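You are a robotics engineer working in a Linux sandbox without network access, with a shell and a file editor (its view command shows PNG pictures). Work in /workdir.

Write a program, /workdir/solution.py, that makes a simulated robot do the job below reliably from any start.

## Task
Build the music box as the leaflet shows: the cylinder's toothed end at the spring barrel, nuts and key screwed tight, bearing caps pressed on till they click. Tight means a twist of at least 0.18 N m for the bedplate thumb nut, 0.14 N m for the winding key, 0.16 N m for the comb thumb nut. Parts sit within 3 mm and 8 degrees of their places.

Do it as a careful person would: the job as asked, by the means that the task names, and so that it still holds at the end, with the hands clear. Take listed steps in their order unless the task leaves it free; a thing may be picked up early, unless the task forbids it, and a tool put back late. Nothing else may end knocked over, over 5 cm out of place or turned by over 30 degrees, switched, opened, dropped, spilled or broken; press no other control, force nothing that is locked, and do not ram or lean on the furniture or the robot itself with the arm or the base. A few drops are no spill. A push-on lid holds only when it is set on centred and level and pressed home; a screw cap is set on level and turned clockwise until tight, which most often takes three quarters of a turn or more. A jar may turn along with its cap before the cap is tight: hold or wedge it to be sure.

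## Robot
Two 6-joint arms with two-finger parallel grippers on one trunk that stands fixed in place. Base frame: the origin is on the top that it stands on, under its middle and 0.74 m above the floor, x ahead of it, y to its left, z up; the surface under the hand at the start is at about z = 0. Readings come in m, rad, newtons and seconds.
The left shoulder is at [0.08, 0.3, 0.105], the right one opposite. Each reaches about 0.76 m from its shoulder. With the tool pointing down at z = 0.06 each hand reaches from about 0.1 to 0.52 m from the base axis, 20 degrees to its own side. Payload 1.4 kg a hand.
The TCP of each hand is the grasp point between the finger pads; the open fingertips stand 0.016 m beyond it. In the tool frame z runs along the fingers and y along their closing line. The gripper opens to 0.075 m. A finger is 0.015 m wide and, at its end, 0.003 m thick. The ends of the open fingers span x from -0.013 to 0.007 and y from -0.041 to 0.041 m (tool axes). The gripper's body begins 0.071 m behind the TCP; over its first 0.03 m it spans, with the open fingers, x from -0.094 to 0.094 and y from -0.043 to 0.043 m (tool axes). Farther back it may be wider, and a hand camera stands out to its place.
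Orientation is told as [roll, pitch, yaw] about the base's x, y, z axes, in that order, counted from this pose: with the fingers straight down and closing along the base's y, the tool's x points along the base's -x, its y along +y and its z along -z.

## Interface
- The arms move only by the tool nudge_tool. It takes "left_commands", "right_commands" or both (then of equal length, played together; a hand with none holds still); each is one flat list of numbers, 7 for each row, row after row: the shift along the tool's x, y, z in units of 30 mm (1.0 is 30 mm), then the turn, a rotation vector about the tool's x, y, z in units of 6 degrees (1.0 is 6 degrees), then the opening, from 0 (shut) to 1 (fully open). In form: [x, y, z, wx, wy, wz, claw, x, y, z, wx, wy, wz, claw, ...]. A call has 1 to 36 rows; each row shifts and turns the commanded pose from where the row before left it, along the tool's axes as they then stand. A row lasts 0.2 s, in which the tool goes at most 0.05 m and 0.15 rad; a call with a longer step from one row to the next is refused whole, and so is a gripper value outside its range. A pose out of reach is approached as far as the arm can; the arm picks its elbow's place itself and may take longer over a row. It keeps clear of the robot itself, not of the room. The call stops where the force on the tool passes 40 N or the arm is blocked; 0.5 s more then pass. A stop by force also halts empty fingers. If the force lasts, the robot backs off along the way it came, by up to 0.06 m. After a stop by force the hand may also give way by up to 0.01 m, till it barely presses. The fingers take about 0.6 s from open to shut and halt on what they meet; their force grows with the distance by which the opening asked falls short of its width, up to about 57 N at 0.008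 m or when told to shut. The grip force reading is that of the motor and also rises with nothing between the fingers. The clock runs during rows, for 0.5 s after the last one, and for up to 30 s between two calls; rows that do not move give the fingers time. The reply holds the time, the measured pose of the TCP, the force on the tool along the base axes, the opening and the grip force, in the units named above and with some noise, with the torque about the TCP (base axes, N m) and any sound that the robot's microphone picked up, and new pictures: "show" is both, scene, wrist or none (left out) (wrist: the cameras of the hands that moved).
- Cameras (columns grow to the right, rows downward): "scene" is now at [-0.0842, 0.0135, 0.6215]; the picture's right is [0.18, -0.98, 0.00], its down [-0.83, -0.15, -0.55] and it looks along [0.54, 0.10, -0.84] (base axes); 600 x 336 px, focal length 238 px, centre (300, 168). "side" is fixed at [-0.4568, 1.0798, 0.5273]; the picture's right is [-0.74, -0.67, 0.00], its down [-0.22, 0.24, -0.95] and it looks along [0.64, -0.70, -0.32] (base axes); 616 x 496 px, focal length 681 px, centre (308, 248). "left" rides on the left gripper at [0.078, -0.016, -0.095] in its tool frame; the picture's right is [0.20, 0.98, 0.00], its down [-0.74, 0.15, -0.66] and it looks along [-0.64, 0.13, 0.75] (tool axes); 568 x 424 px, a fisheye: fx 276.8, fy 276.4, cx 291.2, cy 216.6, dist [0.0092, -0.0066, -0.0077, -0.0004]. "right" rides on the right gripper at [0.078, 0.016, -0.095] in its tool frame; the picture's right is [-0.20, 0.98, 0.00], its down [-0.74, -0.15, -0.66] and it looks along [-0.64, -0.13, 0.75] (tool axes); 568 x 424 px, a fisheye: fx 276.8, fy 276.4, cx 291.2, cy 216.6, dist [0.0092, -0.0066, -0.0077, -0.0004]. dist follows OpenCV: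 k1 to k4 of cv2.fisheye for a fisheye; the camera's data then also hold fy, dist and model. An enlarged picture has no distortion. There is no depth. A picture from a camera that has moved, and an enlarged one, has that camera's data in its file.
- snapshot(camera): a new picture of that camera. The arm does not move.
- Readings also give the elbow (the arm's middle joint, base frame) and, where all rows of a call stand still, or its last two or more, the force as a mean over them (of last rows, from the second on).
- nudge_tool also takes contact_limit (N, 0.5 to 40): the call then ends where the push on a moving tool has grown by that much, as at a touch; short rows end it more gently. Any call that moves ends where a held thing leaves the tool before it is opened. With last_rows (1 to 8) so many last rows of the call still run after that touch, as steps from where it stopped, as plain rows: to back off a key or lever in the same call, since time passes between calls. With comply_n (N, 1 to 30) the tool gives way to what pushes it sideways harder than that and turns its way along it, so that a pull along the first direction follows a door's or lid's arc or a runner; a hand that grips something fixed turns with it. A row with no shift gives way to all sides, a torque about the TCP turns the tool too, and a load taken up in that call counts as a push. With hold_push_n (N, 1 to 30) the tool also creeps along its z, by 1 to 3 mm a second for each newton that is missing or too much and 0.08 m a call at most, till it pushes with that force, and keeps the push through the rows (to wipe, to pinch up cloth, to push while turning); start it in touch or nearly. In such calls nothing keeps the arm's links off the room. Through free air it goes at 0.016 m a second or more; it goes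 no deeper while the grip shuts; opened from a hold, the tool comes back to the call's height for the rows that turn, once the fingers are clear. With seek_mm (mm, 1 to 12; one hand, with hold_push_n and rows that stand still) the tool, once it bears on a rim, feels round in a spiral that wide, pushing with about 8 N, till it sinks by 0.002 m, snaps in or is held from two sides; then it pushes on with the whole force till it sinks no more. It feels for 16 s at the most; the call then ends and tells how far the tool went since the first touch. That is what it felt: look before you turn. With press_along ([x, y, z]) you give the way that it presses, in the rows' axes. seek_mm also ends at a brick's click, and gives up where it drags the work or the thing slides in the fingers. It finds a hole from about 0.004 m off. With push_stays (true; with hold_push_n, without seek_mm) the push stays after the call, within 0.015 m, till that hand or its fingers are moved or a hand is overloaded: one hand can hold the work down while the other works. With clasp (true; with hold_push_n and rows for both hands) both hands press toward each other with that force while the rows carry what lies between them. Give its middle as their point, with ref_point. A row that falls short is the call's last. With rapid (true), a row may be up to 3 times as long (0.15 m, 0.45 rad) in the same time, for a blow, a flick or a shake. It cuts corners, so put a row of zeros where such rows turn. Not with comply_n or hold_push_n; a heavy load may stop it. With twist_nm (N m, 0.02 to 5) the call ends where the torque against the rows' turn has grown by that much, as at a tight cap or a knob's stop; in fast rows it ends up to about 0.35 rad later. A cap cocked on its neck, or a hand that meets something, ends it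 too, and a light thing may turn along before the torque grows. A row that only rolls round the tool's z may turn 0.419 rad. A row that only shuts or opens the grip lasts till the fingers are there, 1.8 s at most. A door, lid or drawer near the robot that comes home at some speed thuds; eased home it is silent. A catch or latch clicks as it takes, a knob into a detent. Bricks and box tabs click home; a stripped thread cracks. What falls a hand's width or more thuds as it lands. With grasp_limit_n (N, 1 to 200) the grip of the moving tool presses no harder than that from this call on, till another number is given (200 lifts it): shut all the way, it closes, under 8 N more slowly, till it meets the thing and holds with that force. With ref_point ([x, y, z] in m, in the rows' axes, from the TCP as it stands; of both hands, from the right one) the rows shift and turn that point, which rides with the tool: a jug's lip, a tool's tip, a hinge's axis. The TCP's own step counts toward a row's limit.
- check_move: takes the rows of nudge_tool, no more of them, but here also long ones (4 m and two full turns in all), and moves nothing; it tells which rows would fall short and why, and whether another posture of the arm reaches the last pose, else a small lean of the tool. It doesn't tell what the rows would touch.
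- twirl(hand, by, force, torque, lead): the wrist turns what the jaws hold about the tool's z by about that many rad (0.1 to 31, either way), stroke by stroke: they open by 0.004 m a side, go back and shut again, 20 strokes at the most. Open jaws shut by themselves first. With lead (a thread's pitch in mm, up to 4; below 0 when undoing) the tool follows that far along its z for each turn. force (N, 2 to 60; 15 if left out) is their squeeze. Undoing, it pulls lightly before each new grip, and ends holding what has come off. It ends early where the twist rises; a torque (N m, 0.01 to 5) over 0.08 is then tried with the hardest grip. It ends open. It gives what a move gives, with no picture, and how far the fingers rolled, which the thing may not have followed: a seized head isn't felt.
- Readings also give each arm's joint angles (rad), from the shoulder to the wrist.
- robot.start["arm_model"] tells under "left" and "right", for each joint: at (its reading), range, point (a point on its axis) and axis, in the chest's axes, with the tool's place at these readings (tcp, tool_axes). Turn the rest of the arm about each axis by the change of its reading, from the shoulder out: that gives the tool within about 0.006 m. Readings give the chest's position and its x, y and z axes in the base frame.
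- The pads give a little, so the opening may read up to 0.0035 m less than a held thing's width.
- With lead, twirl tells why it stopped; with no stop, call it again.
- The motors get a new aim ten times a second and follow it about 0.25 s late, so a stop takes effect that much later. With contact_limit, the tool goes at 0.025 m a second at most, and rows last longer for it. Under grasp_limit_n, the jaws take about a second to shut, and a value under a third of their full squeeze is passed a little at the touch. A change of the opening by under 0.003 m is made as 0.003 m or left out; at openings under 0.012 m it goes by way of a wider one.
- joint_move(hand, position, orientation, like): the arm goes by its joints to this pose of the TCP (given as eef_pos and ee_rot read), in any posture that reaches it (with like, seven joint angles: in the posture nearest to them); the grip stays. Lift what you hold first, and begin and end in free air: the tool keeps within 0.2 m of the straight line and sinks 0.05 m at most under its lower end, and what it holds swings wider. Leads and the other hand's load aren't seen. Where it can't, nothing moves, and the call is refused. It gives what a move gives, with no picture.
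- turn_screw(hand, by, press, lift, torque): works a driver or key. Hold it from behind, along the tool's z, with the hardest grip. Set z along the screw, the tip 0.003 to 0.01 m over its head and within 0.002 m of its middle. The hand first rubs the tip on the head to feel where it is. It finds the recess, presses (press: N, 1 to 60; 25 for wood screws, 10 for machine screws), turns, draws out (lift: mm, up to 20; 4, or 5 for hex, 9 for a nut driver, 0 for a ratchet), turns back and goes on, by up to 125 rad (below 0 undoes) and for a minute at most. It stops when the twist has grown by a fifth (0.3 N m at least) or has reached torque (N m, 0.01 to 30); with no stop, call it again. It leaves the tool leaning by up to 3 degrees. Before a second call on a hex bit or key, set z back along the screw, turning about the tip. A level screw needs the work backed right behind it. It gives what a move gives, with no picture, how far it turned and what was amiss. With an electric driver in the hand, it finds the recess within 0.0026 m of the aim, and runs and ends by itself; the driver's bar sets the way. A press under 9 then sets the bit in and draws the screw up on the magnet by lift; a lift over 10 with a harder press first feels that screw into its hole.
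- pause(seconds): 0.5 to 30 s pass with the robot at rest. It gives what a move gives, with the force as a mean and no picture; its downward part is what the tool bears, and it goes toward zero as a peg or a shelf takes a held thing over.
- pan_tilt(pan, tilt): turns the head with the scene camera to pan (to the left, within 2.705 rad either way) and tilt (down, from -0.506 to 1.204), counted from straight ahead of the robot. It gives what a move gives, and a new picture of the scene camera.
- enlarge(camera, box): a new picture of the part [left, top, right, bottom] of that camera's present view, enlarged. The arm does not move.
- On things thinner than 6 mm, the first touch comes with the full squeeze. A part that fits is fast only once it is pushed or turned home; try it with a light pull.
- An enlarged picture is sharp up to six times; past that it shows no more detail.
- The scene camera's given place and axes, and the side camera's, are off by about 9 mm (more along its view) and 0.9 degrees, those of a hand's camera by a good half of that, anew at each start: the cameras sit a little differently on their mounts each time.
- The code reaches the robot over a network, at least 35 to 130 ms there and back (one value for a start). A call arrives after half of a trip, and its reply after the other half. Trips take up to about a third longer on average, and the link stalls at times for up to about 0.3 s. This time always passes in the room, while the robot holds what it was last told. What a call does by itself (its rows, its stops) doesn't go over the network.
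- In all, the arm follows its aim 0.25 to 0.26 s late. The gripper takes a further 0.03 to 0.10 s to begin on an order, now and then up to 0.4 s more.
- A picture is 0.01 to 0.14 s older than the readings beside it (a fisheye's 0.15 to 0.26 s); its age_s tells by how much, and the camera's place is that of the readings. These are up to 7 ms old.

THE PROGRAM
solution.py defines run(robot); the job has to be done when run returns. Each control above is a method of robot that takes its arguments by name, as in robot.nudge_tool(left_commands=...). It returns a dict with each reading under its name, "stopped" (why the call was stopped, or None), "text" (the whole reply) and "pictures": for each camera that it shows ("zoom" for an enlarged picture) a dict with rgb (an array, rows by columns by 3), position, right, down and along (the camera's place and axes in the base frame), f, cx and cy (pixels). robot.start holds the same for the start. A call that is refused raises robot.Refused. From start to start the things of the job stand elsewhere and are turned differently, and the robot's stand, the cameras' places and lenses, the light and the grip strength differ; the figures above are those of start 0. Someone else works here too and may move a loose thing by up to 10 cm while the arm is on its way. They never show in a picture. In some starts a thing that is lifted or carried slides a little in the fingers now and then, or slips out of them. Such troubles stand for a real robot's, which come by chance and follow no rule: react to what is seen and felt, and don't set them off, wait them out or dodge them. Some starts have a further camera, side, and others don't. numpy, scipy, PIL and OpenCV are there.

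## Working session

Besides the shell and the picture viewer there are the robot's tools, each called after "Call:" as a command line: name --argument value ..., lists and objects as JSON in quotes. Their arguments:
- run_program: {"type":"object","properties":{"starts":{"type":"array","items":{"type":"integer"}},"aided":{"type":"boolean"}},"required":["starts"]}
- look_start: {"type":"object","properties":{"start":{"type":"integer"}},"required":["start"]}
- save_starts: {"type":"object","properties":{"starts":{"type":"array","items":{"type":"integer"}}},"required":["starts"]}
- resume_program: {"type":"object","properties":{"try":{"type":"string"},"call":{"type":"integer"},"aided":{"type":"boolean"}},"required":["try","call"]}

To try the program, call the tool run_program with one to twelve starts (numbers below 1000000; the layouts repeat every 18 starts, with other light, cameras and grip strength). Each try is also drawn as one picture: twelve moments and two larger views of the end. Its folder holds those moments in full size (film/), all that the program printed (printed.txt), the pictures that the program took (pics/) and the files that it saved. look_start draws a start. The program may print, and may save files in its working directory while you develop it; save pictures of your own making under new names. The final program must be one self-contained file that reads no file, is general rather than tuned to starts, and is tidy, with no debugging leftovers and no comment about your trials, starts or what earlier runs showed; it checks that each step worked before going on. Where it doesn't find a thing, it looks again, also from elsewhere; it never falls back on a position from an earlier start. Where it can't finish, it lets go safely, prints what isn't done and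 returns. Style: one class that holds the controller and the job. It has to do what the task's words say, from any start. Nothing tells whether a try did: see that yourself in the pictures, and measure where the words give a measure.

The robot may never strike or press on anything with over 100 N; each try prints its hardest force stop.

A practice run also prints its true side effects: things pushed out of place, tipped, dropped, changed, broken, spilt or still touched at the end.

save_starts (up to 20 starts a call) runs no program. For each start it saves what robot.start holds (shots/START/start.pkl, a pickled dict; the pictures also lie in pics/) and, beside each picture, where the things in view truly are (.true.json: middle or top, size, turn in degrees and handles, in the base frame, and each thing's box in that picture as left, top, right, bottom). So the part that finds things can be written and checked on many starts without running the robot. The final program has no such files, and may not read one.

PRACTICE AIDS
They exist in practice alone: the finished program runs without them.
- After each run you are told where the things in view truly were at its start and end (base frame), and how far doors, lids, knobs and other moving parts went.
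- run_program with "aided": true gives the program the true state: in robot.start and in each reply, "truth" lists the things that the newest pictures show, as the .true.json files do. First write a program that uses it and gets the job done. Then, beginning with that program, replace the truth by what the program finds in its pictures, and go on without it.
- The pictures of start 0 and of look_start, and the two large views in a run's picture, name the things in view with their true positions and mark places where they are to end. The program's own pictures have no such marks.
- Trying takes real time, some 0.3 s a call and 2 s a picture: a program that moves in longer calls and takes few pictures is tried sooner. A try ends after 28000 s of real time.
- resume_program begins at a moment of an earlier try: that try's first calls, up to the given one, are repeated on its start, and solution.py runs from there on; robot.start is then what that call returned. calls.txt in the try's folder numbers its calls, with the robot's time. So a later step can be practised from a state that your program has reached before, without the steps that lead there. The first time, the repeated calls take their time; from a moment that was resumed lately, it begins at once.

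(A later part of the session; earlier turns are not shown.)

```bash
cd /workdir && cat dev/t_head.py && cat dev/x_drop.py && cat dev/x_full.py && cat dev/harness.py
```

```text
import sys,os,pickle,json,time,glob; os.makedirs('/tmp/rp',exist_ok=True); os.chdir('/tmp/rp'); sys.path.insert(0,'/workdir/dev'); from mont import montage
exec(compile(open('/workdir/solution.py').read(),'solution.py','exec'))
class Head:
    class Refused(Exception): pass
    def __init__(s,d):
        s.d=d; s.start=pickle.load(open(d+'/start.pkl','rb')); s.log=pickle.load(open(d+'/log.pkl','rb')); s.pans=[e for e in s.log if e['name']=='pan_tilt']; s.k=0; s.zooms=0
    def pan_tilt(s,**k):
        e=s.pans[s.k]; s.k+=1; s.p=dict(e['pics']['scene']); s.p['rgb']=cv2.imread(s.d+'/'+s.p['file'])[...,::-1].copy()
        s.big=cv2.imread(s.d+'/mosaic_%d.jpg'%e['n'])[...,::-1].copy(); up=cv2.resize(s.p['rgb'],None,fx=6,fy=6,interpolation=cv2.INTER_CUBIC)
        for j in range(6):
            for i in range(6):
                sl=np.s_[j*336:(j+1)*336,i*600:(i+1)*600]
                if s.big[sl][20:-20,20:-20].max()<3: s.big[sl]=up[sl]
        return dict(e,pictures={'scene':s.p})
    def enlarge(s,camera,box):
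        s.zooms+=1; l,t=(int(round(6*v)) for v in box[:2]); w=int(round(6*(box[2]-box[0]))); h=int(round(w*336/600)); l=min(l,3600-w); t=min(t,2016-h); k=600/w
        im=cv2.resize(s.big[t:t+h,l:l+w],(600,336),interpolation=cv2.INTER_AREA)
        return dict(text='',pictures={'zoom':dict(s.p,rgb=im,f=s.p['f']*6*k,cx=(s.p['cx']*6-l)*k,cy=(s.p['cy']*6-t)*k)})
def truth_of(d):
    T={}
    for f in glob.glob('/workdir/shots/%d/pics/*.true.json'%(int(d.split('start')[-1])%18)):
        for t in json.load(open(f))['things']: T[(t['name'],tuple(t['centre']))]=dict(t,kind=NAMES.get(t['name'],t['name']))
    return list(T.values())
def check(s,T):
    out=[]
    for th in s.things[1:]:
        if th.state=='lost': out.append('LOST '+th.kind); continue
        m=s.middle(th); t=min([t for t in T if t['kind']==th.kind],key=lambda t:np.linalg.norm(m[:2]-t['centre'][:2])); e=np.linalg.norm(m[:2]-t['centre'][:2])
        R=truth_pose(t,th)[:3,:3]; sw=min(np.linalg.norm(turn_vector(R.T@s.place_of(th)[:3,:3]@L[:3,:3])) for L in th.likes)
        if e>0.04 or sw>0.35: out.append('WRONG %s %.0fmm %.0fdeg'%(th.kind,e*1e3,np.degrees(sw)))
    return out
def draw(view,piece,M,crop=140):
    im=np.ascontiguousarray(view.rgb[...,::-1]).copy(); S=visible_edges(piece,M,view)
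    for u,v in S.pixels: im[int(v),int(u)]=(255,0,255)
    c=project(view,apply(M,piece.middle)); return cv2.getRectSubPix(im,(crop,crop),(float(round(c[0]))+.5,float(round(c[1]))+.5))
if __name__=='__main__':
    ALL=[]
    for d in sorted(d for a in sys.argv[1:] for d in glob.glob('/workdir/runs/%s*'%a)):
        r=Head(d); s=MusicBoxBuilder(r); T=truth_of(d); old=s.try_spot; t=time.time(); rec=[]
        def ts(eye,view,th,spot,rest):
            f=old(eye,view,th,spot,rest); m=apply(s.laid_down(eye,th,f.pose),th.model.middle); n=min(T,key=lambda t:np.linalg.norm(m[:2]-t['centre'][:2]))
            rec.append((th.kind,n['kind'] if np.linalg.norm(m[:2]-n['centre'][:2])<0.035 else 'none',f.quality,f.share,draw(view,th.model,f.pose,200 if th.model.radius>0.04 else 100),d[-3:],int(rest[2,2]>0.5))); return f
        s.try_spot=ts
        for pan in range(2):
            s.call('pan_tilt'); s.scan(s.head); print(d[-3:],pan,'%.0fs'%(time.time()-t),r.zooms,s.base.state,check(s,T),flush=True)
        ALL+=rec
    pickle.dump(ALL,open('/tmp/rec_%s.pkl'%sys.argv[1],'wb'))
# practice only: lets parts go in mid-travel, to exercise the recovery
class Drop(Dev):
    chance = 0.45; kinds = None
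    def do(self, step):
        g = self.rng = getattr(self, 'rng', None) or np.random.default_rng(int(os.getcwd().split('start')[-1]))
        self.armed = (step.kind in self.kinds if self.kinds else g.random() < self.chance * (0.4 if step.kind in ('bedplate', 'cylinder') else 1))
        try: super().do(step)
        except Stuck as e:
            note('STUCK', e)
            for a in self.arms.values():
                if a.held: self.land(a)
            if step.kind == 'bedplate': raise
    def travel(self, arm, goal, look=False):
        if not (arm.held and self.armed): return super().travel(arm, goal, look)
        self.armed = False; g = self.rng; route = self.route(arm, self.joints_for(arm, goal))
        if len(route) < 6: return super().travel(arm, goal, look)
        k = int(g.uniform(0.1, 0.85) * len(route)) + 1; big = arm.held.model.radius > 0.06
        self.drive(arm, route[:k], 0.6)
        G = self.tool(arm); up = 0 if big else max(0, g.uniform(0.07, 0.14) - G[2, 3]) + 0.01
        G = shifted(G @ at(z=13) @ pose(turn(Y * g.uniform(-0.3, 0.3) * (not big))) @ at(z=-13), Z * up)
        self.drive(arm, self.line_to(arm, self.within_reach(arm, G)), 0.6)
        note('DROP', nm(arm.held), self.middle(arm.held) * 100)
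        arm.opening = min(1.0, (self.width(arm) + 0.012) / FULL_OPENING)
        self.drive(arm, [arm.q + route[min(k + 2, len(route) - 1)] - route[k - 1]], 0.8, free=False)
        self.grip(arm, 0, look=True); return False
def run(robot):
    s = Drop(robot)
    try: s.build()
    except Exception:
        import traceback; note('CRASH', traceback.format_exc()); raise
    finally: s.save('end')
def run(robot):
    s = Dev(robot)
    try: s.build()
    except Exception:
        import traceback; note('CRASH', traceback.format_exc()); raise
    finally: s.save('end')


# ======== dev harness ========
import pickle, sys, time, json, os
np.set_printoptions(precision=2, suppress=True, linewidth=200)
LOG = []; TXT = open('trace.txt', 'w'); NOW = Record(n=0, tag='', t0=time.time(), truth={})
def note(*a): print('[%d]' % NOW.n, *a, file=TXT, flush=True)
USUAL = ('clock', 'left_', 'right_', 'left joints', 'right joints', 'chest', 'head pan', 'truth')
def nm(t): return '%s#%d' % t.name if t else 'fingers'
def dict_first(t, T=make_things()):
    return Record(**{**vars(next(x for x in T if x.kind == t.kind)), 'name': t.name})
class Dev(MusicBoxBuilder):
    def __init__(self, robot):
        pickle.dump(robot.start, open('start.pkl', 'wb')); super().__init__(robot)
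    def call(self, name, **kw):
        t = time.time(); r = super().call(name, **kw); NOW.n += 1
        e = {a: b for a, b in r.items() if a not in ('pictures',)}
        e.update(name=name, tag=NOW.tag, kw={a: b for a, b in kw.items() if 'commands' not in a}, n=NOW.n, pics={}, real=time.time() - t,
                 rows=max([len(b) // 7 for a, b in kw.items() if 'commands' in a] + [0]))
        for c, p in r.get('pictures', {}).items():
            e['pics'][c] = {a: b for a, b in p.items() if a != 'rgb'}; e['pics'][c]['file'] = 'p%04d_%s.png' % (NOW.n, c)
            cv2.imwrite(e['pics'][c]['file'], p['rgb'][..., ::-1])
        if r.get('pictures'): self.snap(e)
        e['tool'] = {h: self.tool(a) for h, a in self.arms.items()}; e['aim'] = {h: a.aim for h, a in self.arms.items()}
        if r.get('truth'): NOW.truth = r['truth']
        if name not in ('enlarge', 'snapshot'):
            for l in r['text'].split('\n'):
                if l.strip() and not l.startswith(USUAL) and 'picture' not in l: note('TEXT', l[:300])
        LOG.append(e); return r
    def snap(self, e):
        e['cam'] = {eye.name: self.camera(eye) for eye in (self.head, *self.arms.values())}
        e['mount'] = {h: self.mount(a) for h, a in self.arms.items()}
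        e['things'] = {t.name: (t.state, self.place_of(t)) for t in self.things if t.state != 'lost'}
    def search_fit(self, *a):
        self._fit = super().search_fit(*a); return self._fit
    def learn(self, eye, thing, fit, noise):
        seen = self.expect(eye, thing)[0]; super().learn(eye, thing, fit, noise); self._fit = fit
        LOG[-1].setdefault('fits', []).append((eye.name, thing.name if thing else None, fit.pose, fit.share)); self.snap(LOG[-1])
        d = gap(seen, fit.pose); R = (self.camera(eye) @ seen)[:3, :3]
        note('  see', eye.name[0], nm(thing), '%.2f n%d s%.1f' % (fit.share, fit.count, getattr(fit, 'surprise', 0)), (np.r_[R @ d[:3], R @ d[3:]] * 1e3).round(1))
    def measure(self, eye, thing, *a, **k):
        ok = super().measure(eye, thing, *a, **k)
        if not ok: note('  MISS', eye.name, nm(thing), 'share %.2f n %d' % (self._fit.share, self._fit.count))
        return ok
    def note_found(self, eye, thing, fit):
        super().note_found(eye, thing, fit); note('FOUND', eye.name, nm(thing), '%.2f' % fit.quality, self.middle(thing) * 100, 'up', self.place_of(thing)[2, :3])
    def try_spot(self, eye, view, thing, spot, rest, floor):
        f = super().try_spot(eye, view, thing, spot, rest, floor)
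        if thing.fallen and f.quality > 0.2: note('    try', nm(thing), (spot * 100).round(0), rest[2, :3], floor.colour, 'q %.2f share %.2f' % (f.quality, f.share))
        return f
    def recheck(self, eye):
        a = self.lost(); super().recheck(eye)
        for t in self.lost():
            if not any(t is x for x in a): note('GONE', eye.name, nm(t))
    def travel(self, arm, goal, *a, **k):
        r = super().travel(arm, goal, *a, **k)
        if not r: note('TRAVEL FAILED', arm.name, goal[:3, 3] * 100)
        return r
    def settle(self, arm, goal, *a, **k):
        n = NOW.n; r = super().settle(arm, goal, *a, **k); G = self.tool(arm)
        note('  settle %d calls %.1f' % (NOW.n - n, r), ((G[:3, 3] - goal[:3, 3]) * 1e3).round(1)); return r
    def choose(self, step):
        t = time.time(); thing, carries = super().choose(step)
        note('plan', nm(thing), (self.middle(thing) * 100).round(0), '%.1fs' % (time.time() - t), *['%s lean %.0f -> %s;' % (c.arm.name, np.degrees(np.arccos(np.clip(-(c.goal @ c.grip.pose)[2, 2], -1, 1))), c.goal[:3, 3]) for c in carries]); return thing, carries
    def lower(self, arm, step, v):
        seat = self.seat_pose(step, v); a = self.offset(arm, seat) * 1e3; r = super().lower(arm, step, v); note('lower', r, a.round(1), '->', (self.offset(arm, seat) * 1e3).round(1), self.force(arm)[:3]); return r
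    def do(self, step):
        k = [i for i, x in enumerate(self.steps) if x is step][0]
        if step.done: return
        (os.getcwd() != '/tmp/rp') and self.save('before %d %s' % (k, step.kind)); NOW.tag = step.kind; super().do(step); note('DONE', k, step.kind)
    def advance(self, step):
        note('ADVANCE', step.kind, 'clock %.0f' % self.reading['clock'])
        try: return super().advance(step)
        except (ValueError, self.robot.Refused):
            import traceback; note('CRASH caught', traceback.format_exc()[-700:]); raise
    def survey(self):
        if self.base.state == 'lost': super().survey()
        note('SURVEY lost', [nm(t) for t in self.lost()], 'base', self.place_of(self.base)[:3, 3] * 1e3)
        for h in SIDE: note('errors', *[(self.error(h, k) * 1e3).round(0) for k in ('joints', 'foot', 'mount')])
    def set_down(self, arm, step):
        note('set down', nm(arm.held)); super().set_down(arm, step)
    def inspect(self, step):
        r = super().inspect(step); note('INSPECT', r, step.thing.state); return r
    def screw(self, step):
        r = super().screw(step); note('SCREW', r, 'rise %.2f' % (step.rise * 1e3)); return r
    def failed(self, arm, G):
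        import traceback; note('FAILED', [(f.name, f.lineno) for f in traceback.extract_stack()[-3:-1]]); return super().failed(arm, G)
    def line_up(self, *a):
        r = super().line_up(*a); note('line_up', r); return r
    def bear(self, arm, f, seat):
        r = super().bear(arm, f, seat); note('  bear %.0f: %.1f' % (f, r * 1e3), self.force(arm)[:3]); return r
    def sits(self, arm, step, *a):
        r = super().sits(arm, step, *a); th = step.thing; M = inv(self.place_of(th.host)) @ self.place_of(th); note('sits', r, ((M - step.seat)[:3, 3] * 1e3).round(2), (M[:2, 2] * 1e3).round(0)); return r
    def roll(self, arm, *a, **k):
        r = super().roll(arm, *a, **k)
        if arm.opening == 0: note('  roll', r, 'tz %.2f' % self.twist(arm))
        return r
    def take(self, thing, c):
        r = super().take(thing, c); note('took', r, self.width(c.arm), self.force(c.arm)[:3]); return r
    def save(self, name=None):
        pickle.dump(LOG, open('log.pkl', 'wb'))
        if name:
            note('CHECKPOINT', name, 'clock', self.reading['clock'], 'real %.0f' % (time.time() - NOW.t0))
            d = {k: v for k, v in vars(self).items() if k not in ('robot', '_fit', 'reading')}
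            keep = [(e, e.view) for e in (self.head, *self.arms.values())]
            for e, _ in keep: e.view = None
            pickle.dump(d, open('state_%d.pkl' % NOW.n, 'wb'))
            for e, v in keep: e.view = v
    @classmethod
    def resume(cls, robot, run, n):
        s = cls.__new__(cls); vars(s).update(pickle.load(open('/workdir/runs/%s/state_%d.pkl' % (run, n), 'rb'))); s.robot, s.reading = robot, robot.start; NOW.n = n; pickle.dump(robot.start, open('start.pkl', 'wb'))
        for old, fresh in [(t, dict_first(t)) for t in s.things]:
            vars(old).update({k: v for k, v in vars(fresh).items() if k not in ('state', 'home', 'host', 'tipped', 'fallen') or k not in vars(old)})
        for old, fresh in zip(s.steps, make_steps()): vars(old).update({k: v for k, v in vars(fresh).items() if k not in ('thing', 'rise', 'done') or k not in vars(old)})
        for a in s.arms.values(): vars(a).setdefault('push', 0.0)
        vars(s).setdefault('snapped', False); vars(s).setdefault('synced', None)
        return s
    def force(self, arm): return np.r_[self.reading[arm.name + '_wrist_force'], self.reading[arm.name + '_torque']]
def truth_pose(t, thing):
    R = turn(Z * np.radians(t['yaw'])) @ thing.rests[thing.kind == 'key'][:3, :3]
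    P = thing.model.points; return pose(R, np.array(t['centre']) - R @ ((P.min(0) + P.max(0)) / 2))
NAMES = {'spring barrel': 'barrel', 'pinned cylinder': 'cylinder', 'steel comb': 'comb', 'governor fan': 'fan', 'bedplate thumb nut': 'bedplate nut', 'winding key': 'key', 'bearing cap': 'cap', 'comb thumb nut': 'comb nut'}
def use_truth(s, truth, sig=0.002):
    for t in truth:
        th = next(x for x in s.things if x.kind == NAMES.get(t['name'], t['name']) and x.state == 'lost'); s.put(th, truth_pose(t, th), sig, 0.02)
```

```bash
cd /workdir && cat src/00_head.py src/40_parts.py src/50_core.py
```

```text
"""Builds the music box with two arms.

Every part is found by fitting its outline to the pictures. The same fits feed one Kalman filter that learns how the
arms and cameras differ from their readings. A planner chooses hand, grip and lean for each part, and sets the part
down in between where one grip cannot do. Each step is checked by eye and by feel, and repeated if it did not take.

Lengths are in m, except in the models, which are drawn in mm. A pose is a 4 x 4 matrix.
"""
import functools
import heapq
import itertools
from types import SimpleNamespace as Record

import cv2
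import numpy as np
from scipy.optimize import linear_sum_assignment
from scipy.spatial import ConvexHull
from scipy.spatial.transform import Rotation

# ---------------------------------------------------------------------------------------------------- the parts

FULL_OPENING = 0.075
CLEAR = 0.016
ROUTE_ROOM = np.array([0.025, 0.05])
ARM_DOUBTS = {'joints': spread(0.015, 0.02, 0.02, 0.06, 0.03, 0.05), 'foot': spread(0.014, [0.006] * 5),
              'mount': spread([0.006] * 3, [0.008] * 3)}
CARRY, NO_WAY = 3.0, 80.0
GOOD_FIT = 0.35
PITCH = 0.001
TURNING_LEAN = np.radians(14)
LEANS = (0, 10, -10, 20, -20, 30, -30, 40, -38, 48)
ROW_UNITS = np.repeat([0.03, np.radians(6)], 3)
BACKLASH = np.array([4.5, 1.5, 0.5, 0.7, 1.5, 2.2]) * 1e-3
STIFFNESS = np.array([80.0, 80, 80, 10, 10, 10])
SLACK = np.array([2.5, 2.0, 2.0, 3.0, 2.5, 3.0]) * 1e-3
LINK = np.vstack([AXES, -AXES]) * 55
CELL = 0.005
TABLE = np.stack(np.meshgrid(np.arange(-30, 160), np.arange(-200, 200), 0, indexing='ij'), -1)[:, :, 0] * CELL

# Colours as log(R / G), log(B / G) and log(G), less those of the table: the middle and the spread of each.
COLOURS = {'table': ((0, 0, -0.1), (0.05, 0.07, 0.4)), 'steel': ((0.16, 0.27, 0.25), (0.07, 0.1, 0.35)),
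           'wood': ((0.62, 0.05, -0.75), (0.14, 0.14, 0.45)), 'tan': ((0.34, -0.27, -0.1), (0.06, 0.13, 0.4)),
           'orange': ((0.66, -0.55, -0.7), (0.12, 0.22, 0.5)), 'brass': ((0.36, -0.7, -0.3), (0.09, 0.28, 0.6)),
           'red': ((0.8, 0.18, -0.5), (0.15, 0.13, 0.45)), 'black': ((0.12, 0.33, -1.0), (0.09, 0.16, 0.35))}


def solid_model(piece, points=None):
    """Adds to a shape the surface points and the bounding sphere that collision checks use."""
    if points is None:
        points = np.vstack([outline_of(piece, eye)[0] for eye in ([1, 0.2, 1], [-0.2, 1, 1])])
        points = points[np.unique((points / 0.004).round(), axis=0, return_index=True)[1]]
    middle = (points.min(0) + points.max(0)) / 2
    return Record(**vars(piece), points=points, middle=middle, radius=np.linalg.norm(points - middle, axis=1).max())


@functools.cache
def hand_model(width):
    pieces = hand_corners(width)
    tips = [np.linspace(a, b, 5) for piece in pieces[:4] for a, b in zip(piece, piece[4:])]
    return solid_model(join(*map(hull, pieces)), np.unique(np.vstack(pieces + tips), axis=0) * MM)


def open_hand(grip):
    return hand_model(round(min(grip.width + CLEAR, FULL_OPENING) / MM))


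def distance(model, M, other, N):
    """About how far two solid models are apart, up to 0.05."""
    if np.linalg.norm(apply(M, model.middle) - apply(N, other.middle)) > model.radius + other.radius + 0.05:
        return 0.05
    return min(0.05, clearance(other.solids, apply(inv(N) @ M, model.points)).min(),
               clearance(model.solids, apply(inv(M) @ N, other.points)).min())


def rests_of(thing):
    """The ways in which a thing may be lying."""
    return thing.rests if thing.tipped else thing.rests[:1]


def folds(thing, rest):
    """In how many turns about the upright a thing that lies so looks the same."""
    return int((thing.likes[:, :3, :3] @ rest[2, :3] @ rest[2, :3] > 0.999).sum())


def resting(thing, M, floor=0.0):
    """The pose nearest to M in which a thing can rest at the height floor."""
    up, height = max(((like[:3, :3] @ rest[2, :3], rest[2, 3]) for rest in rests_of(thing) for like in thing.likes),
                     key=lambda way: way[0] @ M[2, :3])
    axis = np.cross(up, M[2, :3])
    return pose(M[:3, :3] @ turn(unit(axis) * np.arctan2(np.linalg.norm(axis), up @ M[2, :3])), [*M[:2, 3], floor + height])


def slewed(G, angle):
    """The tool turned about the upright through its fingertips."""
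    tips = G @ at(z=13)
    return pose(spin(2, angle) @ tips[..., :3, :3], tips[..., :3, 3]) @ at(z=-13)


def reversal(thing, M):
    """The half turn about the upright through its middle, for a thing at M, in its own frame."""
    return pose(p=thing.model.middle) @ pose(turn(np.pi * M[2, :3])) @ pose(p=-thing.model.middle)


def paced(aims, pace):
    """Rows along the poses in aims, all but the first, as long as pace allows, and shorter toward the end."""
    steps = np.array([gap(a, b) for a, b in zip(aims, aims[1:])])
    cost = np.maximum(np.linalg.norm(steps[:, :3], axis=1) / 0.042, np.linalg.norm(steps[:, 3:], axis=1) / 0.135) / pace
    marks = np.r_[0, np.cumsum(cost + 1e-9)]
    stops = marks[-1] - np.r_[0, 0.3, np.arange(0.9, marks[-1], 1.0)]
    rows = []
    for stop in stops[stops > 0][::-1]:
        k = min(np.searchsorted(marks, stop) - 1, len(steps) - 1)
        rows.append(nudged(aims[k], steps[k] * (stop - marks[k]) / (marks[k + 1] - marks[k])))
    return rows


def lattice_way(start, end, free, stride, effort=900):
    """A short way over the free points of a lattice, never back along its first axis; empty if none is found."""
    weights = np.array([1.5, 1.0, 2.5, 3.0])
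    moves = np.array(list(itertools.product((0, 1 + stride // 3), *[(-stride, 0, stride)] * 3)))
    queue, before = [(0.0, 0.0, tuple(start), ())], {}
    while queue and len(before) < effort:
        _, cost, node, last = heapq.heappop(queue)
        if node in before:
            continue
        before[node] = last
        if node == tuple(end):
            way = [node]
            while before[way[-1]]:
                way.append(before[way[-1]])
            return np.array(way[::-1])
        if not last or node[0] <= end[0] and free(node):
            costs = cost + np.linalg.norm(moves * weights, axis=1)
            hopes = costs + 2 * np.linalg.norm((node + moves - end) * weights, axis=1)
            for hope, onward, near in zip(hopes.tolist(), costs.tolist(), map(tuple, (node + moves).tolist())):
                if near not in before:
                    heapq.heappush(queue, (hope, onward, near, node))
    return np.zeros((0, len(start)))


def taut(way, free):
    """A way pulled straight wherever that is free, in unit steps and without its first point."""
    straight = np.linspace(way[0], way[-1], np.abs(way[-1] - way[0]).max() + 1)[1:]
    if len(way) < 3 or all(map(free, straight[:-1])):
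        return list(straight)
    bend = 1 + np.linalg.norm(way - np.linspace(way[0], way[-1], len(way)), axis=1)[1:-1].argmax()
    return taut(way[:bend + 1], free) + taut(way[bend:], free)


def fewest_joints(J, miss, scatter=0.0025):
    """The joint steps that best take out miss, where every joint that is moved adds its own scatter."""
    best = (np.inf, None)
    for used in itertools.product((False, True), repeat=6):
        step, columns = np.zeros(6), J[:, list(used)]
        if any(used):
            step[list(used)] = np.linalg.lstsq(columns, miss, rcond=None)[0]
            best = min(best, (np.sum((miss - J @ step) ** 2) + np.sum((scatter * columns) ** 2), step), key=lambda b: b[0])
    return best[1]


HAND_HULL = hand_model(40).points[ConvexHull(hand_model(40).points).vertices]
FIXTURES = solid_model(join(rod(52, 0, 46), rim(52, 46), rod(40, 46, 98), rim(40, 98),
                            placed(rod(26, 0, 450, 30), pose(turn(-0.4 * Y), [0.012, 0, 0.07])),
                            *[placed(join(box((-38, -102, 0), (38, 102, 6), (4, 10, 0)), rod(45, 0, 150, 8)), at(60, y))
                              for y in (-300, 300)]))
LEAFLET_SHEET = placed(box((-211, 0, 0), (211, 2, 300), (40, 0, 30)), pose(turn(-0.41 * X)))
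LEAFLET = solid_model(hull([(x, y, z) for x in (-215, 215) for y, z in ((-5, 0), (175, 0), (116, 280), (126, 280))]),
                      LEAFLET_SHEET.edges[:, :3])


def yaws(count):
    return pose(spin(2, np.arange(count) * 2 * np.pi / count))


def grips(width, height, ways=(0,), x=0, y=0, leans=LEANS, depth=3, final=True):
    """Ways to hold a part by a point, with the fingertips depth beyond it; final ones may seat it. A hand that leans
    far holds a little higher, to keep the corner of its fingers off what is underneath."""
    point = np.array([x, y, height]) * MM
    return [Record(pose=tool_pose(point + Z * MM * 2 * (25 < lean < 50), np.radians(way), np.radians(lean)) @ at(z=depth - 16),
                   point=point, width=width * MM, final=final) for way in ways for lean in leans]


def end_grips(width, height, ways, x=0, y=0):
    """Holds near either end of a long part, which only serve to bring it to a better place."""
    return [grip for side in (1, -1) for grip in grips(width, height, ways, side * x, side * y, final=False)]


def ring(width, height, way=0):
    """Holds from all round one line of closing, by which a part that has tipped over is turned up a quarter at a time."""
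    return grips(width, height, (way,), leans=[quarter + lean for quarter in (0, 90, 180, 270) for lean in (-20, 0, 20, 52)], final=False)


def make_things():
    def thing(kind, piece, colour, likes, holds, rings=(), tilts=(), perches=(), stand=0.0, weight=0.0, wobble=0.0, plain=1.0):
        """likes: the turns that leave it looking the same; tilts: the turns about x and y, in degrees, by which it
        rests on the table other than upright; perches: those from which it falls upright; wobble: how far it may
        rock when it lies tipped; plain: how much of its outline shows, compared with other things."""
        model = solid_model(piece)
        holds, rings = ([grip for grip in some if distance(open_hand(grip), grip.pose, model, at()) > 0] for some in (holds, rings))
        tilts, perches = ([pose(turn(np.radians([*tilt, 0]))) for tilt in some] for some in (tilts, perches))
        tilts, perches = ([shifted(M, -Z * apply(M, model.points)[:, 2].min()) for M in some] for some in (tilts, perches))
        return Record(kind=kind, model=model, colour=colour, likes=likes, grips=holds, rings=rings, rests=[at(z=stand), *tilts],
                      perches=perches, weight=weight, wobble=wobble, plain=plain, tipped=kind == 'key', fallen=False,
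                      state='lost', host=None, home=None)

    def nut(kind, piece, colour, width, tilt):
        return thing(kind, piece, colour, yaws(24), grips(width, 11), ring(width, 9.5), [(tilt, 0), (90, 0), (180, 0)])

    rolls = pose(spin(0, np.radians(np.arange(0, 360, 15))))
    lying = pose(spin(0, np.pi / 2), np.array([0, 14, 7]) * MM)
    by_wings = [grip for leans, depth in (((55, -55, 70, -70, 90, -90, 110, -110, 125, -125), 4.5), ((-41,), 1.5))
                for grip in grips(42, 21, (90,), leans=leans, depth=depth, final=False)]
    by_ends = [Record(pose=inv(lying) @ grip.pose, width=grip.width, final=False) for grip in grips(26, 7, (0, 180), y=1)]
    things = [thing('base', base_shape(), 'wood', yaws(1), [], stand=6),
              thing('bedplate', bedplate_shape(), 'tan', yaws(1), grips(22, 12, (0, 180), y=-37), weight=8.0),
              thing('cylinder', cylinder_shape(), 'brass', rolls, grips(30, -3, (0, 180)) + end_grips(30, -3, (0, 180), 30), stand=18.4),
              thing('comb', comb_shape(), 'steel', yaws(1), grips(22, 7.5, (0, 180)) + end_grips(22, 7.5, (0, 180), 35)),
              thing('governor', governor_shape(), 'black', yaws(4), grips(22, 18), ring(22, 15), [(90, 0)]),
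              thing('barrel', barrel_shape(), 'orange', yaws(24), grips(44, 9), ring(44, 12), [(90, 0)]),
              thing('fan', fan_shape(), 'brass', yaws(2), grips(13, 7) + grips(40, 7, (90,), final=False), ring(40, 7, 90),
                    [(90, 0)], wobble=0.2),
              thing('key', key_shape(), 'steel', yaws(2), grips(14, 17), by_wings + by_ends, [(90, 0)], wobble=0.1, plain=0.6)]
    for _ in range(2):
        things += [nut('bedplate nut', nut_shape(13.0, 7.3, 3.33), 'black', 26, 51), nut('comb nut', nut_shape(), 'brass', 23, 57),
                   thing('cap', cap_shape(), 'red', yaws(2), grips(17, 8, (90,)) + grips(35, 8) + end_grips(17, 8, (90,), y=10),
                         ring(17, 7.5, 90) + ring(35, 7.5), [(0, 90), (90, 0), (180, 0)])]
    things += [thing(size + ' bell', bell_shape(radius), 'steel', yaws(24), grips(14, 21),
                     ring(14, 23.5) + grips(14, 23.5, leans=(tilt - 38, 50 - tilt), final=False) + ring(2 * radius, 1.5),
                     [(tilt, 0), (180, 0)], [(42, 0)])
               for size, radius, tilt in (('large', 25, 131), ('middle', 21.5, 125), ('small', 18, 118))]
    for number, one in enumerate(things):
        one.name = (one.kind, number)
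    return things


def step(kind, host, seat, depth, torque=0.0, click=False, free=False):
    """One step of the leaflet. depth: how far over its seat a part first meets its host; free: any turn about z will do."""
    return Record(kind=kind, host=host, seat=seat, depth=depth * MM, torque=torque, click=click, free=free,
                  stop=0.006 if torque else 0.004 if click else 0.0, thing=None, rise=None, done=False)


def make_steps():
    sides = (-1, 1)
    return [step('bedplate', 'base', at(0, -20, 23), 19.3),
            *[step('bedplate nut', 'base', at(100 * side, -57, 28), 14.3, 0.18) for side in sides],
            step('cylinder', 'bedplate', at(0, 13, 29.3), 19),
            *[step('cap', 'bedplate', at(66 * side, 13, 39), 6, click=True) for side in sides],
            step('comb', 'bedplate', at(0, -37, 28), 24),
            *[step('comb nut', 'bedplate', at(37 * side, -37, 40), 12, 0.16) for side in sides],
            step('governor', 'bedplate', at(101, 27, 5), 8), step('barrel', 'bedplate', at(-101, 27, 5), 37),
            step('fan', 'governor', at(0, 0, 30), 17, free=True),
            step('key', 'bedplate', at(-101, 27, 29), 13, 0.14, free=True),
            *[step(size + ' bell', 'base', at(x, 67, 69), 28.5) for size, x in (('large', -62), ('middle', 0), ('small', 56))]]
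# ---------------------------------------------------------------------------------------------------- the robot


class MusicBoxBuilder:
    """The controller and the job."""

    def __init__(self, robot):
        self.robot, self.reading, self.snapped, self.synced = robot, robot.start, False, None
        self.slots, self.errors, self.doubt = {}, np.zeros(0), np.zeros((0, 0))
        self.arms = {hand: self.make_arm(hand) for hand in SIDE}
        self.head = Record(name='scene', view=None, place=camera_pose(robot.start['pictures']['scene']))
        self.believe('scene', spread([0.009] * 3, [0.016] * 3))
        self.things, self.steps, self.failures = make_things(), make_steps(), []
        self.base, self.bedplate = self.things[:2]
        self.leaflet = Record(pose=at(0, 165, -6), share=0.0)
< truncated lines 269-282 >
... each thing lies from where it was first taken to be.

    def believe(self, key, covariance):
        """Starts an entry of the filter afresh."""
        if key not in self.slots:
            self.slots[key] = slice(len(self.errors), len(self.errors) + 6)
            self.errors, self.doubt = np.pad(self.errors, (0, 6)), np.pad(self.doubt, (0, 6))
        slot = self.slots[key]
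        self.errors[slot] = self.doubt[slot, :] = self.doubt[:, slot] = 0
        self.doubt[slot, slot] = covariance

    def unsettle(self, key, covariance):
        self.doubt[self.slots[key], self.slots[key]] += covariance

    def error(self, *key):
        return self.errors[self.slots[key if len(key) > 1 else key[0]]]

    def offsets(self, arm):
        return self.error(arm.name, 'joints') + self.error(arm.name, 'slack') - arm.lag

    def tool(self, arm, q=None):
        """Where the tool truly is, now or at the joint readings q."""
        q = arm.q if q is None else q
        return nudged(np.eye(4), self.error(arm.name, 'foot')) @ forward(arm.name, q + self.offsets(arm))[0]

    def joints_for(self, arm, G):
        return inverse(arm.name, inv(nudged(np.eye(4), self.error(arm.name, 'foot'))) @ G) - self.offsets(arm)

    def mount(self, arm):
        return nudged(arm.mount, self.error(arm.name, 'mount'))

    def camera(self, eye):
        return nudged(eye.place, self.error('scene')) if eye is self.head else self.tool(eye) @ self.mount(eye)

    def place_of(self, thing):
        """Where a thing is. Its home is given in its host's frame: the room, another thing or the camera of a hand."""
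        own = nudged(thing.home, self.error(thing.name))
        if thing.host is None:
            return own
        return (self.camera(thing.host) if thing.state == 'held' else self.place_of(thing.host)) @ own

    def in_hand(self, arm):
        return inv(self.tool(arm)) @ self.place_of(arm.held)

    def expect(self, eye, thing):
        """The pose in which a camera should see a thing (None: its own fingers), and how each error would change it."""
        H = np.zeros((6, len(self.errors)))
        seen = inv(self.mount(eye)) if thing is None else inv(self.camera(eye)) @ self.place_of(thing)
        carrier = thing
        while carrier is not None and carrier is not eye:
            H[:, self.slots[carrier.name]] = adjoint(inv(self.place_of(thing)) @ self.place_of(carrier))
            carrier = carrier.host
        if carrier is None:
            H[:, self.slots['scene' if eye is self.head else (eye.name, 'mount')]] = -adjoint(inv(seen))
        if carrier is None and thing is not None and eye is not self.head:
            joints = -adjoint(inv(self.mount(eye) @ seen)) @ jacobian(eye.name, eye.q + self.offsets(eye))
            H[:, self.slots[eye.name, 'joints']] = H[:, self.slots[eye.name, 'slack']] = joints
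            H[:, self.slots[eye.name, 'foot']] = -adjoint(inv(self.place_of(thing)))
        return seen, H

    def learn(self, eye, thing, fit, noise):
        """Takes a fitted pose into the filter."""
        before = self.errors.copy()
        for _ in range(3):
            seen, H = self.expect(eye, thing)
            gain = self.doubt @ H.T @ np.linalg.inv(np.eye(6) + fit.information @ (H @ self.doubt @ H.T + noise))
            self.errors = before + gain @ (fit.information @ (gap(seen, fit.pose) + H @ (self.errors - before)) + fit.pull)
        self.doubt -= gain @ fit.information @ H @ self.doubt
        self.doubt = (self.doubt + self.doubt.T) / 2

    def put(self, thing, M, shift, swing, host=None, level=(0.0003, 0.003)):
        """Notes that a thing rests at about M, on the table or on its host."""
        axes = adjoint(pose(M[:3, :3].T))
        thing.host, thing.home, thing.state = host, M, 'loose' if host is None else 'fitted'
        rocking = spread([0] * 5, thing.wobble * (M[2, 2] < 0.5))
        self.believe(thing.name, axes @ spread(shift, shift, level[0], level[1], level[1], swing) @ axes.T + rocking)

    # ------------------------------------------------------------------------------------------------ calls

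    def call(self, name, **arguments):
        reply = getattr(self.robot, name)(**arguments)
        if 'left_eef_pos' in reply:
            self.reading, self.snapped = reply, self.snapped or 'snap' in reply['text'].partition('heard:')[2].split('\n')[0]
            for arm in self.arms.values():
                self.follow(arm, read_joints(reply, arm.name))
        for eye in (self.head, *self.arms.values()):
            if eye.name in reply.get('pictures', {}):
                eye.view = make_view(reply['pictures'][eye.name])
                eye.place = camera_pose(reply['pictures'][eye.name])
        return reply

    def follow(self, arm, q):
        """Keeps the play in the gears and the passing slack in step with the readings."""
        step = q - arm.q
        arm.q, arm.lag = q, np.clip(arm.lag + step, -BACKLASH, BACKLASH)
        kept = np.exp(-np.linalg.norm(step) / 0.4 - 0.15 * (np.abs(step) > 0.002))
        slot = self.slots[arm.name, 'slack']
        self.errors[slot] *= kept
        self.doubt[slot, :] *= kept[:, None]
        self.doubt[:, slot] *= kept
        self.doubt[slot, slot] += spread(SLACK * np.sqrt(1 - kept ** 2))

    def resync(self, arm):
        """Makes the commanded pose known by setting it to the reading; that of the other arm is then no longer known.
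        If it is refused, the next move goes by the reading."""
        hand, arm.aim, arm.sag, self.synced = arm.name, read_pose(self.reading, arm.name), np.zeros(6), None
        try:
            self.call('joint_move', hand=hand, position=list(self.reading[hand + '_eef_pos']),
                      orientation=list(self.reading[hand + '_ee_rot']), like=list(self.reading[hand + '_joint angles']))
            self.synced = arm
        except self.robot.Refused:
            pass

    def rows(self, arm, aims):
        numbers = []
        for before, aim in zip([arm.aim, *aims], aims):
            numbers += [*map(float, gap(before, aim) / ROW_UNITS), float(arm.opening)]
        return numbers

    def play(self, arm, aims, look=False, **options):
        """Runs the commanded poses, one a row. False if the arm was stopped or fell short."""
        aims = list(aims) + list(aims[-1:] or [arm.aim]) * (3 if look or not aims else 0)
        for first in range(0, len(aims), 36):
            part = aims[first:first + 36]
            reply = self.call('nudge_tool', show='wrist' if look and first + 36 >= len(aims) else 'none',
                              **{arm.name + '_commands': self.rows(arm, part)}, **options)
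            arm.aim = part[-1]
            if reply['stopped'] or 'out of reach' in reply['text']:
                self.resync(arm)
                if look:
                    self.call('snapshot', camera=arm.name)
                return False
        return True

    # ------------------------------------------------------------------------------------------------ moving

    def friction(self, arm, q):
        """How far each joint's aim has to lead it for it to turn forward (first row) and backward (second row)."""
        _, points, _ = forward(arm.name, q)
        reach = (points[2:4] - points[1]) @ heading(q[0])
        load = abs(reach @ [12.0, 21.0])
        ahead = np.array([6.5, 3 + 1.5 * load, 14, 13, 13.5, 14])
        behind = np.array([6.5, 3 + 3.1 * load, 20.5, 14, 14, 14])
        return np.array([ahead, -behind]) * 1e-3 + arm.trim

    def sag(self, arm, q):
        """How far each joint's aim has to lead it to bear what the hand holds, or to press it down."""
        if not arm.held:
            return np.zeros(6)
        G, points, axes = forward(arm.name, q)
        centre = apply(G @ self.in_hand(arm), arm.held.model.middle)
        return np.cross(axes, centre - points)[:, 2] * (arm.held.weight - arm.push) / STIFFNESS

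    def drive(self, arm, route, pace=1.0, look=False, free=True, **options):
        """Takes the joints through the readings in route, leading each one by its friction and its load. Moves that
        are free of contact correct that lead."""
        if not (len(route) and np.isfinite(route).all()):
            if look:
                self.play(arm, [], look)
            return False
        if self.synced is not arm:
            self.resync(arm)
        lead, q, aims = inverse(arm.name, arm.aim) - arm.q - arm.sag, arm.q, [arm.aim]
        start, way = arm.q, np.zeros(6)
        for goal in route:
            moving = np.abs(goal - q) > 5e-4
            way = np.where(moving, np.sign(goal - q), way)
            lead, arm.sag = np.where(moving, np.where(way > 0, *self.friction(arm, goal)), lead), self.sag(arm, goal)
            aims.append(forward(arm.name, np.clip(goal + lead + arm.sag, JOINT_LOW, JOINT_HIGH))[0])
            q = goal
        done = self.play(arm, paced(aims, pace), look, **options)
        if done and free and self.synced is arm:
            short = np.clip(q - arm.q, -0.012, 0.012) * (way != 0)
            moved = np.abs(arm.q - start) > 0.001
            arm.trim += short * np.where(np.array([way > 0, way < 0]), np.where(moved, 0.6, 1.0), 0.15)
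            arm.trim = arm.trim.clip(-0.03, 0.03)
        return done

    def settle(self, arm, goal, point=np.zeros(3), within=(0.001, 0.001, 0.001, 0.015, 0.015, 0.015), tries=5):
        """Brings the tool to goal, moving as few joints as will do. point rides with the tool and is what has to be
        within the given bounds, along and about the axes of the room. Gives what is left, in units of those bounds."""
        end = self.joints_for(arm, goal)
        if joint_room(end) < -0.02 or np.abs(end - arm.q).max() > 0.4:
            return np.inf
        for attempt in range(tries + 1):
            G = self.tool(arm)
            frame = adjoint(pose(G[:3, :3], -G[:3, :3] @ point)) / np.array(within)[:, None]
            miss, J = frame @ gap(G, goal), frame @ jacobian(arm.name, arm.q)
            if not np.abs(miss).max() > 1 or attempt == tries:
                break
            change = fewest_joints(J, miss)
            if not self.drive(arm, [arm.q + change if np.abs(change).max() < 0.1 else self.joints_for(arm, goal)], 0.4):
                break
        return np.abs(miss).max()

    def line_to(self, arm, goal):
        """Joint readings along the straight way to goal, as far as it is in reach."""
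        start = self.tool(arm)
        step, swing = goal[:3, 3] - start[:3, 3], turn_vector(goal[:3, :3] @ start[:3, :3].T)
        count = int(max(np.linalg.norm(step) / 0.012, np.linalg.norm(swing) / 0.1)) + 1
        route = [self.joints_for(arm, pose(turn(swing * k / count) @ start[:3, :3], start[:3, 3] + step * k / count))
                 for k in range(1, count + 1)]
        return list(itertools.takewhile(lambda q: joint_room(q) > -0.03, route))

    def within_reach(self, arm, G):
        """G, drawn in or pushed out as far as the arm needs."""
        out = unit((G[:3, 3] - arm_foot(arm.name)) * [1, 1, 0])
        options = shifted(G, np.outer(sorted(np.arange(-45, 46, 3) * MM, key=abs), out))
        return options[np.argmax(np.minimum(comfort(arm.name, self.joints_for(arm, options)), 0.02))]

    def route(self, arm, end):
        """Joint readings that lead to end, clear of everything; none if there is no way. It starts from the direct swing
        of the joints, and raises, shifts and tips the hand no more than it must. Near its ends it settles for less room."""
        count, world = 2 * int(np.abs(end - arm.q).max() / 0.12) + 2, self.world()
        ends, ease = np.array([(0, 0, 0, 0), (count, 0, 0, 0)]), min(0.02, *comfort(arm.name, np.array([arm.q, end]))) - 0.02
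        over = np.array([[self.clearances(arm, shifted(self.tool(arm, q), 0.012 * k * Z), world) for k in range(8)] for q in (arm.q, end)])

        def joints(node):
            q = arm.q + (end - arm.q) * node[0] / count
            G, out = self.tool(arm, q), heading(q[0])
            return self.joints_for(arm, pose(turn(np.cross(out, Z) * 0.1 * node[3]) @ G[:3, :3],
                                             G[:3, 3] + 0.012 * node[1] * Z + 0.015 * node[2] * out))

        def free(care, node):
            q, away = joints(node), np.abs(node - ends).max(1).astype(int)
            least = np.min([care * ROUTE_ROOM, *[rooms[0] - 0.002 + 0.6 * care * (rooms[k] - rooms[0]).clip(0)
                                                 for rooms, k in zip(over, away) if k < len(rooms)]], axis=0)
            return comfort(arm.name, q) > ease and (self.clearances(arm, self.tool(arm, q), world) > least).all()

        for care, stride in ((1, 1), (1, 3), (0.4, 1), (0.4, 3)):
            way = lattice_way(*ends, functools.partial(free, care), stride)
            if len(way):
                return [joints(node) for node in taut(way, functools.partial(free, care))]
        return []

    def travel(self, arm, goal, look=False):
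        end = self.joints_for(arm, goal)
        return joint_room(end) > -0.02 and self.drive(arm, self.route(arm, end), 0.6 if arm.held else 1.0, look)

    def grip(self, arm, width, look=False, **options):
        """Opens or shuts the fingers to width."""
        arm.opening = float(np.clip(width / FULL_OPENING, 0, 1))
        self.play(arm, [arm.aim] * 2, look, **options)

    def width(self, arm):
        return self.reading[arm.name + '_grip_width']

    def park(self, arm, swing=1.2):
        goal = tool_pose(arm_foot(arm.name) + 0.3 * heading(swing * SIDE[arm.name]) + 0.15 * Z, swing * SIDE[arm.name], 0.2)
        if np.linalg.norm(gap(self.tool(arm), goal)[:3]) > 0.05:
            self.travel(arm, goal)

    # ------------------------------------------------------------------------------------------------ keeping clear

    def world(self, without=()):
        """The solids and the surface points of what the hand must not touch."""
        pieces = [Record(place=np.eye(4), model=FIXTURES)]
        if self.base.state != 'lost':
            pieces.append(Record(place=self.place_of(self.base) @ self.leaflet.pose, model=LEAFLET))
        pieces += [Record(place=self.place_of(thing), model=thing.model) for thing in self.things
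                   if thing.state in ('loose', 'fitted') and not any(thing is other for other in without)]
        return pieces

    def clearances(self, arm, G, world, width=None):
        """The least distances of the hand at G, with what it holds, from the things in world and from the table."""
        width = self.width(arm) if arm.held else arm.opening * FULL_OPENING if width is None else width
        movers = [(G, hand_model(round(width / MM)))] + ([(G @ self.in_hand(arm), arm.held.model)] if arm.held else [])
        return np.array([min(distance(model, M, piece.model, piece.place) for M, model in movers for piece in world),
                         min(apply(M, model.points)[:, 2].min() for M, model in movers)])
```

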